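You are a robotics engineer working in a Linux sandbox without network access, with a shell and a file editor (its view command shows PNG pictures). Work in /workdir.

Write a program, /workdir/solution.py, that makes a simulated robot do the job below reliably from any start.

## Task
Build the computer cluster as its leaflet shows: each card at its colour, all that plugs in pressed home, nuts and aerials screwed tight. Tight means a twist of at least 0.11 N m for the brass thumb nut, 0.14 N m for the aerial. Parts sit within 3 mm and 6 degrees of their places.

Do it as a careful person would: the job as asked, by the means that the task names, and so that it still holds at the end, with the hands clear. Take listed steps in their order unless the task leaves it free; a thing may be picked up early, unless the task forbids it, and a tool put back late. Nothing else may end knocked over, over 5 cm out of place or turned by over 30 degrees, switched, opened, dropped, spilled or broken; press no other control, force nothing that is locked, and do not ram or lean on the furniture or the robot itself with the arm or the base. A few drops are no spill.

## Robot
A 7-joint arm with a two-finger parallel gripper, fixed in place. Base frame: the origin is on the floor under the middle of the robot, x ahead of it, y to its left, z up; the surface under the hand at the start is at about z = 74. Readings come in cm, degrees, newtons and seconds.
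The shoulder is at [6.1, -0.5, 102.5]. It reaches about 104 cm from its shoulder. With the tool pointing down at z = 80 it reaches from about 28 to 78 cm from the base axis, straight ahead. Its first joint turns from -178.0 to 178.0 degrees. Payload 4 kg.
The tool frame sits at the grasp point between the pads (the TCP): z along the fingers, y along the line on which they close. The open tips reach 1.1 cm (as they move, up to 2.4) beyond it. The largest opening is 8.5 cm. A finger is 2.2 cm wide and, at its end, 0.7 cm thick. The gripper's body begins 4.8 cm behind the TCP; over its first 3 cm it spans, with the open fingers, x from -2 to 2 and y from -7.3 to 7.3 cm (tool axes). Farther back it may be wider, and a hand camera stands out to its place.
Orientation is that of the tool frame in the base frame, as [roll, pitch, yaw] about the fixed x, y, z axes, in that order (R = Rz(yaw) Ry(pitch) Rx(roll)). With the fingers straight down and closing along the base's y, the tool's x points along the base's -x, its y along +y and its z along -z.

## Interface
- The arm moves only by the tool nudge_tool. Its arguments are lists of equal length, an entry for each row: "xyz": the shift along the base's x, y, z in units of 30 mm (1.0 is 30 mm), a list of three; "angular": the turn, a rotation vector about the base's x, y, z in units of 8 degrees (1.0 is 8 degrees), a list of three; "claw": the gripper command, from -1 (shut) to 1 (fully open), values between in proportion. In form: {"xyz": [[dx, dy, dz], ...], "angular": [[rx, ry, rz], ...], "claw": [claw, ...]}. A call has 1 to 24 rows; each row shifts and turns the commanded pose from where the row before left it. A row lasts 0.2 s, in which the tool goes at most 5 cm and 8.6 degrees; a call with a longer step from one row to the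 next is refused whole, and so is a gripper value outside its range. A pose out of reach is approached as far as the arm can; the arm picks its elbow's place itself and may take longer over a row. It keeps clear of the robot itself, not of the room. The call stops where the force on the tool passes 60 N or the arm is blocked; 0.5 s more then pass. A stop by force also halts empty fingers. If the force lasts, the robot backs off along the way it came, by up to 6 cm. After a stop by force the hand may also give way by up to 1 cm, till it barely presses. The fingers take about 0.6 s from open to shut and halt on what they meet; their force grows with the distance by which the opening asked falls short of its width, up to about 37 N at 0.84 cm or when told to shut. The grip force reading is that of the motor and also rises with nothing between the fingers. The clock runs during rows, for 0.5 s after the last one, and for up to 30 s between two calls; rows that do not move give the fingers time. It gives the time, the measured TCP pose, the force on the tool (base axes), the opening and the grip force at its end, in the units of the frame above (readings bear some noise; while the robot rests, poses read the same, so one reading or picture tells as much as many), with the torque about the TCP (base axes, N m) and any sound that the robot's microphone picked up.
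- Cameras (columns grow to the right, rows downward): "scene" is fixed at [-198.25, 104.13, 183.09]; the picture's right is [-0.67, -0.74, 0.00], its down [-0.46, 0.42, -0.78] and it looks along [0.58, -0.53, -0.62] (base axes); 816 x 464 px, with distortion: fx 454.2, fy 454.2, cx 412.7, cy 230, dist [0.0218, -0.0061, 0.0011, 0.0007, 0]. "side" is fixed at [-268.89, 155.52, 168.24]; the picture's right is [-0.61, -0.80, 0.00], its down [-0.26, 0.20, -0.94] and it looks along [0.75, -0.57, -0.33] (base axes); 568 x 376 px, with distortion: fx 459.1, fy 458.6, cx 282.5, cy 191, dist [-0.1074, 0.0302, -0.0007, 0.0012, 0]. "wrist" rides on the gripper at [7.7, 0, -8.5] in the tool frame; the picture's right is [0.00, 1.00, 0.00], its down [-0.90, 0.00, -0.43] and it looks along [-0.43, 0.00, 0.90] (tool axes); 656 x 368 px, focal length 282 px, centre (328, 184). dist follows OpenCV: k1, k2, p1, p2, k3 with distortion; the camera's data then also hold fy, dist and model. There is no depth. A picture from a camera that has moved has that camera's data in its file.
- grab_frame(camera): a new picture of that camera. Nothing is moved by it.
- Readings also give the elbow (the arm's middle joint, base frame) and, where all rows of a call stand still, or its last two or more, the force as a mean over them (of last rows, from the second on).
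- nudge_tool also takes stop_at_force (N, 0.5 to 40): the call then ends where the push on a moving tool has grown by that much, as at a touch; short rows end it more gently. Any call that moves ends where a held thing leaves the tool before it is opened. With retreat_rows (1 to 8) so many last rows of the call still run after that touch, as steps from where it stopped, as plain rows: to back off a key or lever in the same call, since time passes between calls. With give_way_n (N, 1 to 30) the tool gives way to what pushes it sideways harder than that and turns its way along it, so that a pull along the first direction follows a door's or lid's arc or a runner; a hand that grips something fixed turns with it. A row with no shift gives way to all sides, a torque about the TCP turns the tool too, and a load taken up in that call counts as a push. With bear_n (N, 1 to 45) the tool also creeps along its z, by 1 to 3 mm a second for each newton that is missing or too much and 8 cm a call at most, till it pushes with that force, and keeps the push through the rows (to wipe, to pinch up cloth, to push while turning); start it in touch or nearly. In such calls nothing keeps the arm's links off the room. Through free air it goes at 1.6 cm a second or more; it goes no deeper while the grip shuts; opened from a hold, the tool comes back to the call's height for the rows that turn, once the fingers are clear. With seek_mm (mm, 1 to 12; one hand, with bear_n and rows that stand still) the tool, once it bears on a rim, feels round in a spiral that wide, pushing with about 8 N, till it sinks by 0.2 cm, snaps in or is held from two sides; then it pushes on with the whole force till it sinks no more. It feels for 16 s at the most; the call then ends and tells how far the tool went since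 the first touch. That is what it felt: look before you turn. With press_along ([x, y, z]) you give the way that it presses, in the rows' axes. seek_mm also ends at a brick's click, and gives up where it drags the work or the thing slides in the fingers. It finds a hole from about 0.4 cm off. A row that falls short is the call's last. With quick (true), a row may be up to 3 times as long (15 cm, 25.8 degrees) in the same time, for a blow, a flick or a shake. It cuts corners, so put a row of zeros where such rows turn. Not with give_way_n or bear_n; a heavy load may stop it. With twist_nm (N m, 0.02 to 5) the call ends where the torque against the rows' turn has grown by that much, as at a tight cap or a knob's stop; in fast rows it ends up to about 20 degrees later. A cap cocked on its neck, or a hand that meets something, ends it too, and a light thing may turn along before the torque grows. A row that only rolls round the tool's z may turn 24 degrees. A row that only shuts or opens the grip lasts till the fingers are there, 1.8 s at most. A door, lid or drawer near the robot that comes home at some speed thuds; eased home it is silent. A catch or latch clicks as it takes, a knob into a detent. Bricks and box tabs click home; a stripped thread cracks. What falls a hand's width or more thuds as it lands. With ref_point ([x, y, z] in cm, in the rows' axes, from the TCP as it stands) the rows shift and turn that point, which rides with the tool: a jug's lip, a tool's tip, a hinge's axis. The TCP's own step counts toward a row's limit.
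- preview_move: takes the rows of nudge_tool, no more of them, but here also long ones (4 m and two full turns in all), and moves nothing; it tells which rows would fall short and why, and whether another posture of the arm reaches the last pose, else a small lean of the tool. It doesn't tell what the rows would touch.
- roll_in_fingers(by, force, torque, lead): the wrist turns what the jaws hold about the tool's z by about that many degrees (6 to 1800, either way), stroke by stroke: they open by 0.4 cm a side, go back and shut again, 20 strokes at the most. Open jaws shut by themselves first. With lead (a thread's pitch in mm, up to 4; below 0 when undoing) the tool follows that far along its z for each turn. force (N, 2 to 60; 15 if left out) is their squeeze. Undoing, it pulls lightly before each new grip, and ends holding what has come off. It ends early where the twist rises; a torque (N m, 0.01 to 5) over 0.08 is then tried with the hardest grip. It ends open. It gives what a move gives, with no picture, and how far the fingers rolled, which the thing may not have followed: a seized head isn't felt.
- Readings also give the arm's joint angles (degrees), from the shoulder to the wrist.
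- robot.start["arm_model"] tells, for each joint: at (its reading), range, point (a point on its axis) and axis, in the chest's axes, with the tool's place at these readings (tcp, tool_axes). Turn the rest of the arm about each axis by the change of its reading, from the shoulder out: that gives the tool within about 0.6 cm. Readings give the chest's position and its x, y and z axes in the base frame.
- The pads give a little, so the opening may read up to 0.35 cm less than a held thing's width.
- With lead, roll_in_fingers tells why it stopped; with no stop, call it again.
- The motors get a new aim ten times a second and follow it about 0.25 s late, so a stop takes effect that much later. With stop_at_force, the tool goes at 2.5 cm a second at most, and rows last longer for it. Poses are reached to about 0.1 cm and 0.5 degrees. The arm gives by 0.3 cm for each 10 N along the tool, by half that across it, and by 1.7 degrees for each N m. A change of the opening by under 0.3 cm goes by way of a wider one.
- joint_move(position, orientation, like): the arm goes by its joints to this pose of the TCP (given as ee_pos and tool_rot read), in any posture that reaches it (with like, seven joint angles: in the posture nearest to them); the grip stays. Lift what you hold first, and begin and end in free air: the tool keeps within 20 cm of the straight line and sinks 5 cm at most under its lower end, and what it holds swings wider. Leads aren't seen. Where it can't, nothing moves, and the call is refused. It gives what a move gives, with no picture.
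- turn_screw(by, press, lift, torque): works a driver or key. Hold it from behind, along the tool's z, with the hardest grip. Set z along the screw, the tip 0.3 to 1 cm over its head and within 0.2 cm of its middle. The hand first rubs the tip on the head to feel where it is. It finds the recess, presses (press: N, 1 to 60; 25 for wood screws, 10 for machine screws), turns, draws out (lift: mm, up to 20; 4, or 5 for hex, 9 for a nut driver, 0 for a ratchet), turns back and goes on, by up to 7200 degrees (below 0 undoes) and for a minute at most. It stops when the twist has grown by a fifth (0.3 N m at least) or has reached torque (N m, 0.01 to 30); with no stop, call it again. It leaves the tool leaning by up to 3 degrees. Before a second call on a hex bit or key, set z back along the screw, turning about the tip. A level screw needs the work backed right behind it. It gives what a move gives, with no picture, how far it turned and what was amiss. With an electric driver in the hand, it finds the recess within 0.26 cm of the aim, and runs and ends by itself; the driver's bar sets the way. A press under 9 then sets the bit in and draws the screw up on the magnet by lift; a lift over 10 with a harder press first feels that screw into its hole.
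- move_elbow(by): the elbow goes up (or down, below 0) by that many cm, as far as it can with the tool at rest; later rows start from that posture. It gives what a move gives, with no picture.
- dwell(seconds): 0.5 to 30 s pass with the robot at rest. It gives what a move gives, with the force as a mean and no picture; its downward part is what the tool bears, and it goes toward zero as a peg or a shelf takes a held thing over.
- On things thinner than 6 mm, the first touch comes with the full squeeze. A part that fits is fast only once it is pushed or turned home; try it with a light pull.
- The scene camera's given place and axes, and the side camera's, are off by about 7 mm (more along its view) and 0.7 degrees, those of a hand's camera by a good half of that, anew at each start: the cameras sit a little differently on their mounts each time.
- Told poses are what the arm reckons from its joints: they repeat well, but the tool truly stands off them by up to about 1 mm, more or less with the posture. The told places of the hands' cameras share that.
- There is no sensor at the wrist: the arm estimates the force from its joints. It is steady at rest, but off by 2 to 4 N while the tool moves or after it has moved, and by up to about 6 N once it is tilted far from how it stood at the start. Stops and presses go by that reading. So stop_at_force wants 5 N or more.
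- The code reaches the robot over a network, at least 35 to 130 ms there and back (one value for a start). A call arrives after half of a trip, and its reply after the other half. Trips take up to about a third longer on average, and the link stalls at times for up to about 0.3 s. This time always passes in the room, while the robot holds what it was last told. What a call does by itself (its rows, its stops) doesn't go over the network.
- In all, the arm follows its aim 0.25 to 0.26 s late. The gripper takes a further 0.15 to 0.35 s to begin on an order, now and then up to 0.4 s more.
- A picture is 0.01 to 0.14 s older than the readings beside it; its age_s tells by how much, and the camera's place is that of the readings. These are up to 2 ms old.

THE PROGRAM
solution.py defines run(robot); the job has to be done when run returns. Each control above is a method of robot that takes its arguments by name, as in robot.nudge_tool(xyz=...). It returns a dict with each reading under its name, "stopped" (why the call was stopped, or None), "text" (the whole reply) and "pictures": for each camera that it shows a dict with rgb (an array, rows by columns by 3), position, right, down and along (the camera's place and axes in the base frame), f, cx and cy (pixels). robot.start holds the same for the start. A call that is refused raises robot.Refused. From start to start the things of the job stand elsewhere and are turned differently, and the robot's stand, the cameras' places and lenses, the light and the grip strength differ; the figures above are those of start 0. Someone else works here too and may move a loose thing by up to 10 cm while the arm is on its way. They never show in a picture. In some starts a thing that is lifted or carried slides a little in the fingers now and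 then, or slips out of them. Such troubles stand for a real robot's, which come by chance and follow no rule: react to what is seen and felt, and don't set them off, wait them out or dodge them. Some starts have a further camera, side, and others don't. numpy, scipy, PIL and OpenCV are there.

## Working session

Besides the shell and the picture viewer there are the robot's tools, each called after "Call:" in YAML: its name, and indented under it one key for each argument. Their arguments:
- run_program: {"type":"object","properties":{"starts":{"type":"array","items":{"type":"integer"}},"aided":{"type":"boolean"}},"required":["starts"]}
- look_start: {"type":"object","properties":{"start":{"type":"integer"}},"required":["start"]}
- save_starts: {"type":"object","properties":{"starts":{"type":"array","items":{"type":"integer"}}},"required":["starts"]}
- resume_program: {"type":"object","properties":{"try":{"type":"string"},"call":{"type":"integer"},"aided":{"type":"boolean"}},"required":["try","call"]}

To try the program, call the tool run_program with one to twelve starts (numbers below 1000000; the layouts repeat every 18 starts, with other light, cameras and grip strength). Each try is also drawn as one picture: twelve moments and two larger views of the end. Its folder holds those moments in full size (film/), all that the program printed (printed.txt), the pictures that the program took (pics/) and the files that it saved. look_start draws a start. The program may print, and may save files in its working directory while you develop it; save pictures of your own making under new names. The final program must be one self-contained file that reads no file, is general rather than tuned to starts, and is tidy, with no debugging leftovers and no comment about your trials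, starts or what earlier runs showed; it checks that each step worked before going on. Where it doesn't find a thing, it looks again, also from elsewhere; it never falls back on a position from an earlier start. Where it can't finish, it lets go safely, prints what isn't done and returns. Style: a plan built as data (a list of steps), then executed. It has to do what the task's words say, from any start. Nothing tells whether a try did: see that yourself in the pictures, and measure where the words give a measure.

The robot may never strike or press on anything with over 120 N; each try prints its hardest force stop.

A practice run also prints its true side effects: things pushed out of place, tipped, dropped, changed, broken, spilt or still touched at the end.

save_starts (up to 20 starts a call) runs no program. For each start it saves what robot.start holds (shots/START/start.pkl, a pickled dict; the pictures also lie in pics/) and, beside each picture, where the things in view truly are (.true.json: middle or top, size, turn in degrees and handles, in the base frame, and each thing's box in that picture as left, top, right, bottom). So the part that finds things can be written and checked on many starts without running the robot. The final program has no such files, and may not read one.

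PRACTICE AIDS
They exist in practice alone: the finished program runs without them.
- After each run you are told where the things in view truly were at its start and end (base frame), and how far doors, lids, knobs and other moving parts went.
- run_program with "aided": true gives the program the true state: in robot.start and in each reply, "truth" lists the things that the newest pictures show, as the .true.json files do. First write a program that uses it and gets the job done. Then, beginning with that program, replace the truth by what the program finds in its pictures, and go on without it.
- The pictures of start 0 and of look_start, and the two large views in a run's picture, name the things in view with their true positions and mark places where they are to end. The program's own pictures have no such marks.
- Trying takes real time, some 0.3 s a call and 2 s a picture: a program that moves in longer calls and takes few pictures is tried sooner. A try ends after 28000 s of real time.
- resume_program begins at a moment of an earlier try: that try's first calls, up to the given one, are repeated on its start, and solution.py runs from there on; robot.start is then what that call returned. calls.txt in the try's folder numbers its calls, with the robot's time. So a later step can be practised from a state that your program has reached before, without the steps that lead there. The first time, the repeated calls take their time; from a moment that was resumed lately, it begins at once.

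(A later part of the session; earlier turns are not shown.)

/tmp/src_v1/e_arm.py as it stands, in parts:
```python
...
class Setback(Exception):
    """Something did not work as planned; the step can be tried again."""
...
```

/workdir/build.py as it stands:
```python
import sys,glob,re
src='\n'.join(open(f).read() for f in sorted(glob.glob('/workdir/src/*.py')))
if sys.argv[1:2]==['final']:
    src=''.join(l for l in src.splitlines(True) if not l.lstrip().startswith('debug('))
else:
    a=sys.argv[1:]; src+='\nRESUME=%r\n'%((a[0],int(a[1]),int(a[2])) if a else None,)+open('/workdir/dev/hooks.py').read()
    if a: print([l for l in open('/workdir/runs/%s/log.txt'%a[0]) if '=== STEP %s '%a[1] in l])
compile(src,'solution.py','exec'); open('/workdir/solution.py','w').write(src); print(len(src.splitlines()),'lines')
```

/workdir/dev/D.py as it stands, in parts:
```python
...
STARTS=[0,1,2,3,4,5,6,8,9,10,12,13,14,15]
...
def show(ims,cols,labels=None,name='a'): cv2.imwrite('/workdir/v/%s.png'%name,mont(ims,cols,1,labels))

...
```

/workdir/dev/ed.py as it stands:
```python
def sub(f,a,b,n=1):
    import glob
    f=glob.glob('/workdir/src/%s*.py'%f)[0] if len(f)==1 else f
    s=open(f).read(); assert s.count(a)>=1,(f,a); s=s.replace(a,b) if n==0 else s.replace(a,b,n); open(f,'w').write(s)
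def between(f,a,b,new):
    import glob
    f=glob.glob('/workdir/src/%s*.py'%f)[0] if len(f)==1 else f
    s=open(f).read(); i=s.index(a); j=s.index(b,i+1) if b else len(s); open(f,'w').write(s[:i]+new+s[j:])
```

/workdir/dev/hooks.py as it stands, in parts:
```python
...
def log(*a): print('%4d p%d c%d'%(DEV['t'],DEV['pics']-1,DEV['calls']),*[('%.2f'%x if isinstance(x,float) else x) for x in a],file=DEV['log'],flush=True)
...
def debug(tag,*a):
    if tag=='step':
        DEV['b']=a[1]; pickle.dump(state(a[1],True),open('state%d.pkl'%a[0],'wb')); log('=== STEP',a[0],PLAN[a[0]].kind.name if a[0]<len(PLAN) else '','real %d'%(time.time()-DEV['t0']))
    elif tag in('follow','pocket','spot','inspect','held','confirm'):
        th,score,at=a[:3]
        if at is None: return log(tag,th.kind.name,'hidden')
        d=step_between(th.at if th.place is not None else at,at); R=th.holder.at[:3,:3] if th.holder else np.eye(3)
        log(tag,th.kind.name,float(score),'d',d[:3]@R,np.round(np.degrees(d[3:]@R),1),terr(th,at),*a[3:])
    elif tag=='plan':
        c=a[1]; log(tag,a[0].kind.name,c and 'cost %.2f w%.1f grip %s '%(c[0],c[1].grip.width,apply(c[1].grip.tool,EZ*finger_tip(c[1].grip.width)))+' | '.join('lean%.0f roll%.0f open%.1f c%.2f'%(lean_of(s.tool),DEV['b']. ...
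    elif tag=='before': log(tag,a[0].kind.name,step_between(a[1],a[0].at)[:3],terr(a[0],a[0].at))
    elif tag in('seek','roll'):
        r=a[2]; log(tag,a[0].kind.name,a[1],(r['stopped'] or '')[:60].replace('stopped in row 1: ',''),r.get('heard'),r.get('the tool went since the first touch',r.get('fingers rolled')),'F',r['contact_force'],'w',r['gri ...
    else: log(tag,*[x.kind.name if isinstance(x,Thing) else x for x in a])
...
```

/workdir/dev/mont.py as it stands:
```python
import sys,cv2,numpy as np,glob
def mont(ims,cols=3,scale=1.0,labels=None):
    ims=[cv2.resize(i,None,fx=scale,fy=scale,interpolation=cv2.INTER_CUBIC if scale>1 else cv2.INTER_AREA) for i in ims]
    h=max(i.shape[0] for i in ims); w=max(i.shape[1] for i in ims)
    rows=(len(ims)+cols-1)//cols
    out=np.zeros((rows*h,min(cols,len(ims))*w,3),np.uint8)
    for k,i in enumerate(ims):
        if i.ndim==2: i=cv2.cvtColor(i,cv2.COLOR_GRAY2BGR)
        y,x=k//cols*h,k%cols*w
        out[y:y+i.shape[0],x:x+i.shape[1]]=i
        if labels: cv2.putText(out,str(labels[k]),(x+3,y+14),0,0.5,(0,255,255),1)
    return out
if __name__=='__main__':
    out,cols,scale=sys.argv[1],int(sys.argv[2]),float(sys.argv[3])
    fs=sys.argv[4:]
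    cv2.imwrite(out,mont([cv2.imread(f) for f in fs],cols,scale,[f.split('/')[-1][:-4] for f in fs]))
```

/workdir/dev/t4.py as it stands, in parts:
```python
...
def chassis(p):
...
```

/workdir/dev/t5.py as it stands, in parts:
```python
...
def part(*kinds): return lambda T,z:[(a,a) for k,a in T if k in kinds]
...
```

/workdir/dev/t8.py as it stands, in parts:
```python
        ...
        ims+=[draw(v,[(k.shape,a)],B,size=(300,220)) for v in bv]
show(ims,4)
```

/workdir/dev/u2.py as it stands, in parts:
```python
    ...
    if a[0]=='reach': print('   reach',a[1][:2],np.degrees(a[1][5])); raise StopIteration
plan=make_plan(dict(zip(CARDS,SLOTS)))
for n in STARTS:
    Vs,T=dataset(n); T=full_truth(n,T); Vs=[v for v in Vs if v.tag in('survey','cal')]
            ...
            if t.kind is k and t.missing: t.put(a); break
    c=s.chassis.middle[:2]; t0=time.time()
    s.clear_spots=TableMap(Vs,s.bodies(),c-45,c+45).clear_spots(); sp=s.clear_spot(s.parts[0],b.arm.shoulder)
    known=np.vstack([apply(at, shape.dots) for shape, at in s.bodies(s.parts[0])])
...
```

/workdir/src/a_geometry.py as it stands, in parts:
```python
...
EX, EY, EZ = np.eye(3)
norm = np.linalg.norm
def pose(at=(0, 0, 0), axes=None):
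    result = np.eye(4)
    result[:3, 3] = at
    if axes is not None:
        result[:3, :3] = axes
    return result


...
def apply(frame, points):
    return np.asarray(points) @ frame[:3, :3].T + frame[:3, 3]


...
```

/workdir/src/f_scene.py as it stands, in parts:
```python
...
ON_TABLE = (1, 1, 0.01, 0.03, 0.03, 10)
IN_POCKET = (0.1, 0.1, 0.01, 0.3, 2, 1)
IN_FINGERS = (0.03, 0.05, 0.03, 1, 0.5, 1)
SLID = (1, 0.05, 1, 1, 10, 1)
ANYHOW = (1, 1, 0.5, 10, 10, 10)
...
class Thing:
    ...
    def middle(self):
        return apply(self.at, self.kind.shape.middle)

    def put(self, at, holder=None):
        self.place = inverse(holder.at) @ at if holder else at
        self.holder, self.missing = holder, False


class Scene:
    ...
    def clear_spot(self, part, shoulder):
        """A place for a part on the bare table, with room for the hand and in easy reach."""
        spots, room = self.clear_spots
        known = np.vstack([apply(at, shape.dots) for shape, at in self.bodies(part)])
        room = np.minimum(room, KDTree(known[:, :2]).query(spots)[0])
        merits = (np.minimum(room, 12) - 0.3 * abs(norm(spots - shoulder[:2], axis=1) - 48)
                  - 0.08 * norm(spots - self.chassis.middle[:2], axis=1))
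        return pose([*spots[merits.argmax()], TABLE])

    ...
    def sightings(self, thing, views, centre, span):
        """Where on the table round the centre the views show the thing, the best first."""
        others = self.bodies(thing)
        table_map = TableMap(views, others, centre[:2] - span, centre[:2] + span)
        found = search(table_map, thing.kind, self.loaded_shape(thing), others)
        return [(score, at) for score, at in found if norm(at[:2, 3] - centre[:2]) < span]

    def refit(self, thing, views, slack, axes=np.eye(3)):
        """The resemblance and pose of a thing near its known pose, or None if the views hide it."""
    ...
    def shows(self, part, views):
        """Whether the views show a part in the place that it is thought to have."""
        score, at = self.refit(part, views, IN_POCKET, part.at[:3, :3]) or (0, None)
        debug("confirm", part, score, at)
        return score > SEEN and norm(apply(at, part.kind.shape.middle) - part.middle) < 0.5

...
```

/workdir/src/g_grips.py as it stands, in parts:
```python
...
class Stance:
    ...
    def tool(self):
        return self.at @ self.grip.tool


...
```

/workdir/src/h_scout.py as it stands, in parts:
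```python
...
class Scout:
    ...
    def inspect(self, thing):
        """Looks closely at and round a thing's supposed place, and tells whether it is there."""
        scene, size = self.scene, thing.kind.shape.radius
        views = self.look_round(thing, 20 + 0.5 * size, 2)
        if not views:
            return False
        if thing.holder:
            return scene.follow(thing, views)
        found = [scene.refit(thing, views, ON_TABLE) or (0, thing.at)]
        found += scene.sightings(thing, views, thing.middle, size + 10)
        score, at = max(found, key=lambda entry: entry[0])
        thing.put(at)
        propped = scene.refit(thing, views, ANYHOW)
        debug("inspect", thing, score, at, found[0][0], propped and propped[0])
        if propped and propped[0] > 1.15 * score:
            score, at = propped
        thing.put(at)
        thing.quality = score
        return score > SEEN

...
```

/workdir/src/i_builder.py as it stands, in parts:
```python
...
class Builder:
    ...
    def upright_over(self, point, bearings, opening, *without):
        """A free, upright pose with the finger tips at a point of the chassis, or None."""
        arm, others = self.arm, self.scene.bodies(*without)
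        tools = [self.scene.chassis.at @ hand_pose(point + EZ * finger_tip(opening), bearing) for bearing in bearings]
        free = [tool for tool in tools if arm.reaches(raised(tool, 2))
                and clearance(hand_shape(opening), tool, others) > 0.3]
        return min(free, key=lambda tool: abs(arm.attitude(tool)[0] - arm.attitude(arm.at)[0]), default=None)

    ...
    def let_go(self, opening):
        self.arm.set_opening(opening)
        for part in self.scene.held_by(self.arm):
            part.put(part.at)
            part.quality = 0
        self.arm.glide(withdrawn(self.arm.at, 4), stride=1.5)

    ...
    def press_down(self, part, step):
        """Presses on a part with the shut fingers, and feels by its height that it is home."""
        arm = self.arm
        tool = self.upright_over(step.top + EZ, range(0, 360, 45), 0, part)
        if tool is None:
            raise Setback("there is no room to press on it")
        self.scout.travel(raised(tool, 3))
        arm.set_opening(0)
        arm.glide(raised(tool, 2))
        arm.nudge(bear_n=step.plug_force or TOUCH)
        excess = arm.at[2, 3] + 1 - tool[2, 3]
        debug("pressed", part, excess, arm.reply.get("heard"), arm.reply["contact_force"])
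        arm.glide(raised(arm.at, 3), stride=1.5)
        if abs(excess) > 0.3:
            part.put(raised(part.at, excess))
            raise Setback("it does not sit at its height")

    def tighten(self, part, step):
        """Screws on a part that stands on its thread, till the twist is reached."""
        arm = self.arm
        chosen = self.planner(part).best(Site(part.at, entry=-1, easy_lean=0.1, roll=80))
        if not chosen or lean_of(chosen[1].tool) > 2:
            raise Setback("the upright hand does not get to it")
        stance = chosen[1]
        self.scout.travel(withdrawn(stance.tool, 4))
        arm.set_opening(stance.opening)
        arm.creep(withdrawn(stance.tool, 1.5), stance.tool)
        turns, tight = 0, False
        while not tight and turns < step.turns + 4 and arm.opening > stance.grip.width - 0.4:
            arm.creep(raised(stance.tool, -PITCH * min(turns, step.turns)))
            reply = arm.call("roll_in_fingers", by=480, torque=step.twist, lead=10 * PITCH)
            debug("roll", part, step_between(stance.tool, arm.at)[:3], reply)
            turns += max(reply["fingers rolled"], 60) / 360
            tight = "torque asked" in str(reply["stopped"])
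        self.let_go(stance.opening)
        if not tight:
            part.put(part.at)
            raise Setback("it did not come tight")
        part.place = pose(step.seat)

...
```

```bash
cd /workdir/dev && cat >> D.py <<'EOF'
HOOK=[lambda *a:None]
def debug(*a): HOOK[0](*a)
EOF
sed -i 's/^plan=make_plan/HOOK[0]=debug\nplan=make_plan/' u2.py && python u2.py | grep -v "reach \[0. 0.\] -\?0.0" | grep -v "   0.0s"
```

```text
0 ['red', 'yellow', 'green', 'blue'] spot [ -4.7 -19.9] r 42 room 10.8 0.3s spans [65.  56.6 71.1 63.4]
1 ['red', 'yellow', 'green', 'blue'] spot [ 31.7 -29.7] r 48 room 12.6 0.1s spans [61.  64.1 68.  70.6]
2 ['red', 'yellow', 'green', 'blue'] spot [ 33.9 -27.4] r 47 room 12.1 0.1s spans [61.8 62.7 68.7 69.3]
3 ['red', 'yellow', 'green', 'blue'] spot [ 36.2 -27.4] r 42 room 12.2 0.2s spans [64.3 61.  70.9 67.8]
4 ['red', 'yellow', 'green', 'blue'] spot [-43.  -20.6] r 49 room 10.8 0.2s spans [56.1 59.4 63.  65.8]
5 ['red', 'yellow', 'green', 'blue'] spot [ 24.9 -27.4] r 48 room 12.1 0.2s spans [60.7 65.9 67.8 72.2]
   reach [-0.5  0. ] 0.0
6 ['red', 'yellow', 'green', 'blue'] spot [-42.7 -14.8] r 39 room 12.4 0.2s spans [48.9 58.9 55.7 64.4]
8 ['red', 'yellow', 'green', 'blue'] spot [-45.3 -18.4] r 57 room 11.8 0.2s spans [53.6 52.2 60.2 58.8]
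9 ['red', 'yellow', 'green', 'blue'] spot [-35.1 -28.6] r 48 room 14.1 0.2s spans [55.4 51.5 61.8 58.2]
10 ['red', 'yellow', 'green', 'blue'] spot [  0.3 -16.1] r 47 room 7.0 0.1s spans [68.5 63.7 75.1 70.6]
   reach [ 0.  -2.5] 6.000000000000001
   0.5s
12 ['red', 'yellow', 'green', 'blue'] spot [ 36.2 -27.4] r 44 room 12.2 0.2s spans [52.2 53.4 59.  59.8]
13 ['red', 'yellow', 'green', 'blue'] spot [-37.3 -26.3] r 48 room 12.2 0.1s spans [61.6 62.6 68.5 69.2]
14 ['red', 'yellow', 'green', 'blue'] spot [ 36.2 -27.4] r 44 room 12.2 0.2s spans [52.4 53.5 59.1 59.9]
15 ['red', 'yellow', 'green', 'blue'] spot [ 36.2 -27.4] r 46 room 12.2 0.2s spans [57.  58.  63.9 64.5]
73.51973744608645 30.950016155084636 [('thumb nut', np.True_, 2), ('locking bar', np.True_, 3), ('aerial', np.True_, 3), ('fan', np.True_, 2), ('power module', np.True_, 5), ('drive', np.False_, 4), ('radio module', np.True_, 6), ('yellow card', np.False_, 7), ('green card', np.False_, 7), ('red card', np.False_, 7), ('blue card', np.False_, 7), ('boot stick', np.False_, 4), ('dust filter', np.False_, 4)]
```

```bash
cd /workdir/dev && python - <<'EOF'
from ed import *
between('f','        merits = (np.minimum(room, 12)','        return pose([*spots','''        merits = (np.minimum(room, 8) - 0.15 * abs(norm(spots - shoulder[:2], axis=1) - 48)
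                  - 0.15 * norm(spots - self.chassis.middle[:2], axis=1))
''')
sub('/workdir/dev/u2.py',"    t0=time.time()\n    try","""    im=np.zeros((56*5+5,56*5+5,3),np.uint8); S,Rm=s.clear_spots; q=lambda p:tuple(np.int32((p[:2]-c+45)/1.6*5).tolist())
    for p,r in zip(S,Rm): cv2.circle(im,q(p),3,(min(255,int(r*20+(40 if r else 0))),)*3,-1)
    for p in known[::3]: cv2.circle(im,q(p),0,(0,0,255),-1)
    cv2.circle(im,q(sp[:3,3]),6,(0,200,0),2); ims.append(im)
    t0=time.time()\n    try""")
sub('/workdir/dev/u2.py',"for n in STARTS","ims=[]\nfor n in (0,2,5,6,8,10,12,13)")
open('/workdir/dev/u2.py','a').write("show(ims,4)\n")
EOF
rm -f ../v/a.png; python u2.py | grep spot | cut -c1-3,37-90
```

```text
0 [ spot [ -3.  -17.2] r 43 room 8.1 0.3s spans [65.  56.
2 [ spot [ 10.2 -17.3] r 43 room 8.1 0.1s spans [61.8 62.
5 [ spot [ 10.2 -24. ] r 41 room 8.9 0.1s spans [60.7 65.
6 [ spot [-22.2   1.8] r 48 room 6.6 0.2s spans [48.9 58.
8 [ spot [-22.6  -4.8] r 51 room 6.8 0.2s spans [53.6 52.
10 ] spot [  0.3 -16.1] r 47 room 7.0 0.1s spans [68.5 63
12 ] spot [-22.6  -4.8] r 49 room 6.8 0.2s spans [52.2 53
13 ] spot [ 15.8 -22.9] r 40 room 8.0 0.1s spans [61.6 62
```

View /workdir/v/a.png

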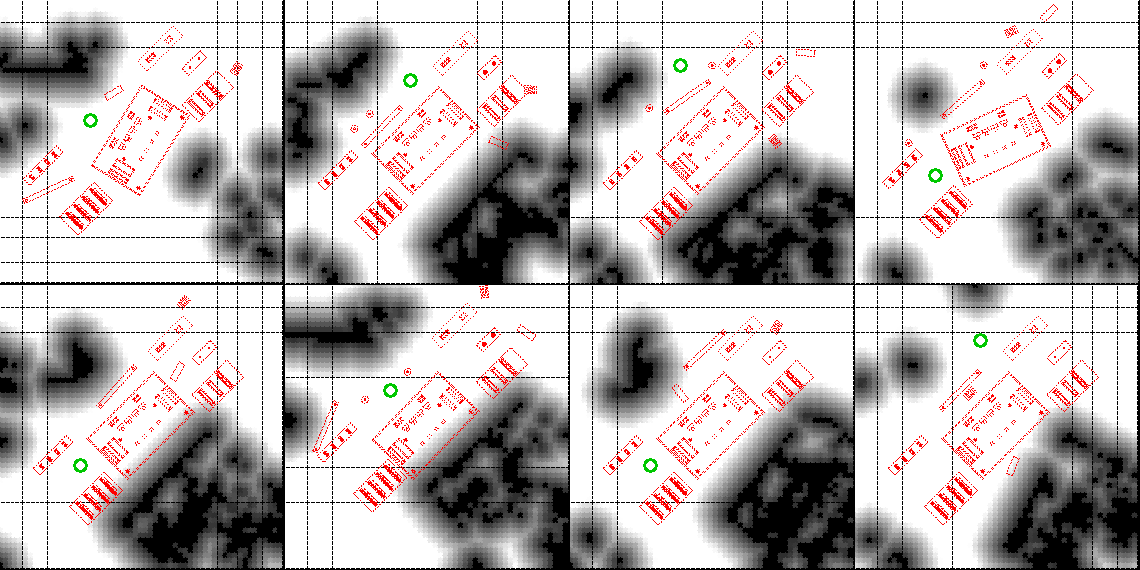

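```bash
cd /workdir/dev && python - <<'EOF'
from ed import *
sub('i','self.upright_over(step.top + EZ, range(0, 360, 45), 0, part)','self.upright_over(step.top, range(0, 360, 45), 0, part)')
sub('i','excess = arm.at[2, 3] + 1 - tool[2, 3]','excess = arm.at[2, 3] - tool[2, 3]')
sub('i','''            part.put(part.at)
            raise Setback("it did not come tight")''','''            raise Setback("it did not come tight")''')
sub('i','''            part.put(part.at)
            part.missing = True
            raise Setback("it is not in its place")''','''            part.put(part.at)
            raise Setback("it is not in its place")''')
sub('f','''self.refit(part, views, IN_POCKET, part.at[:3, :3]) or (0, None)
        debug("confirm"''','''self.refit(part, views, IN_SEAT, part.at[:3, :3]) or (0, None)
        debug("confirm"''')
sub('f','- part.middle) < 0.5','- part.middle) < 1')
sub('f','IN_FINGERS =','IN_SEAT = (0.03, 0.03, 0.3, 0.3, 1, 1)\nIN_FINGERS =')
between('h','        found = [scene.refit(thing, views, ON_TABLE)','        thing.quality = score','''        supposed = [thing.at] + [at for _, at in scene.sightings(thing, views, thing.middle, size + 10)[:1]]
        found = [(0, thing.at)]
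        for at, (slack, trust) in itertools.product(supposed, ((ON_TABLE, 1), (ANYHOW, 0.87))):
            thing.put(at)
            if seen := scene.refit(thing, views, slack):
                found.append((trust * seen[0], seen[1]))
        score, at = max(found, key=lambda entry: entry[0])
        debug("inspect", thing, score, at, np.array([entry[0] for entry in found[1:]]))
        thing.put(at)
''')
sub('/workdir/dev/hooks.py',"        log(tag,th.kind.name,float(score),'d',","        log(tag,th.kind.name,float(score),*(['at',apply(at,th.kind.shape.middle),at[2,:3]] if tag in('spot','inspect') else []),'d',")
EOF
cd .. && python build.py
```

```text
1723 lines
```

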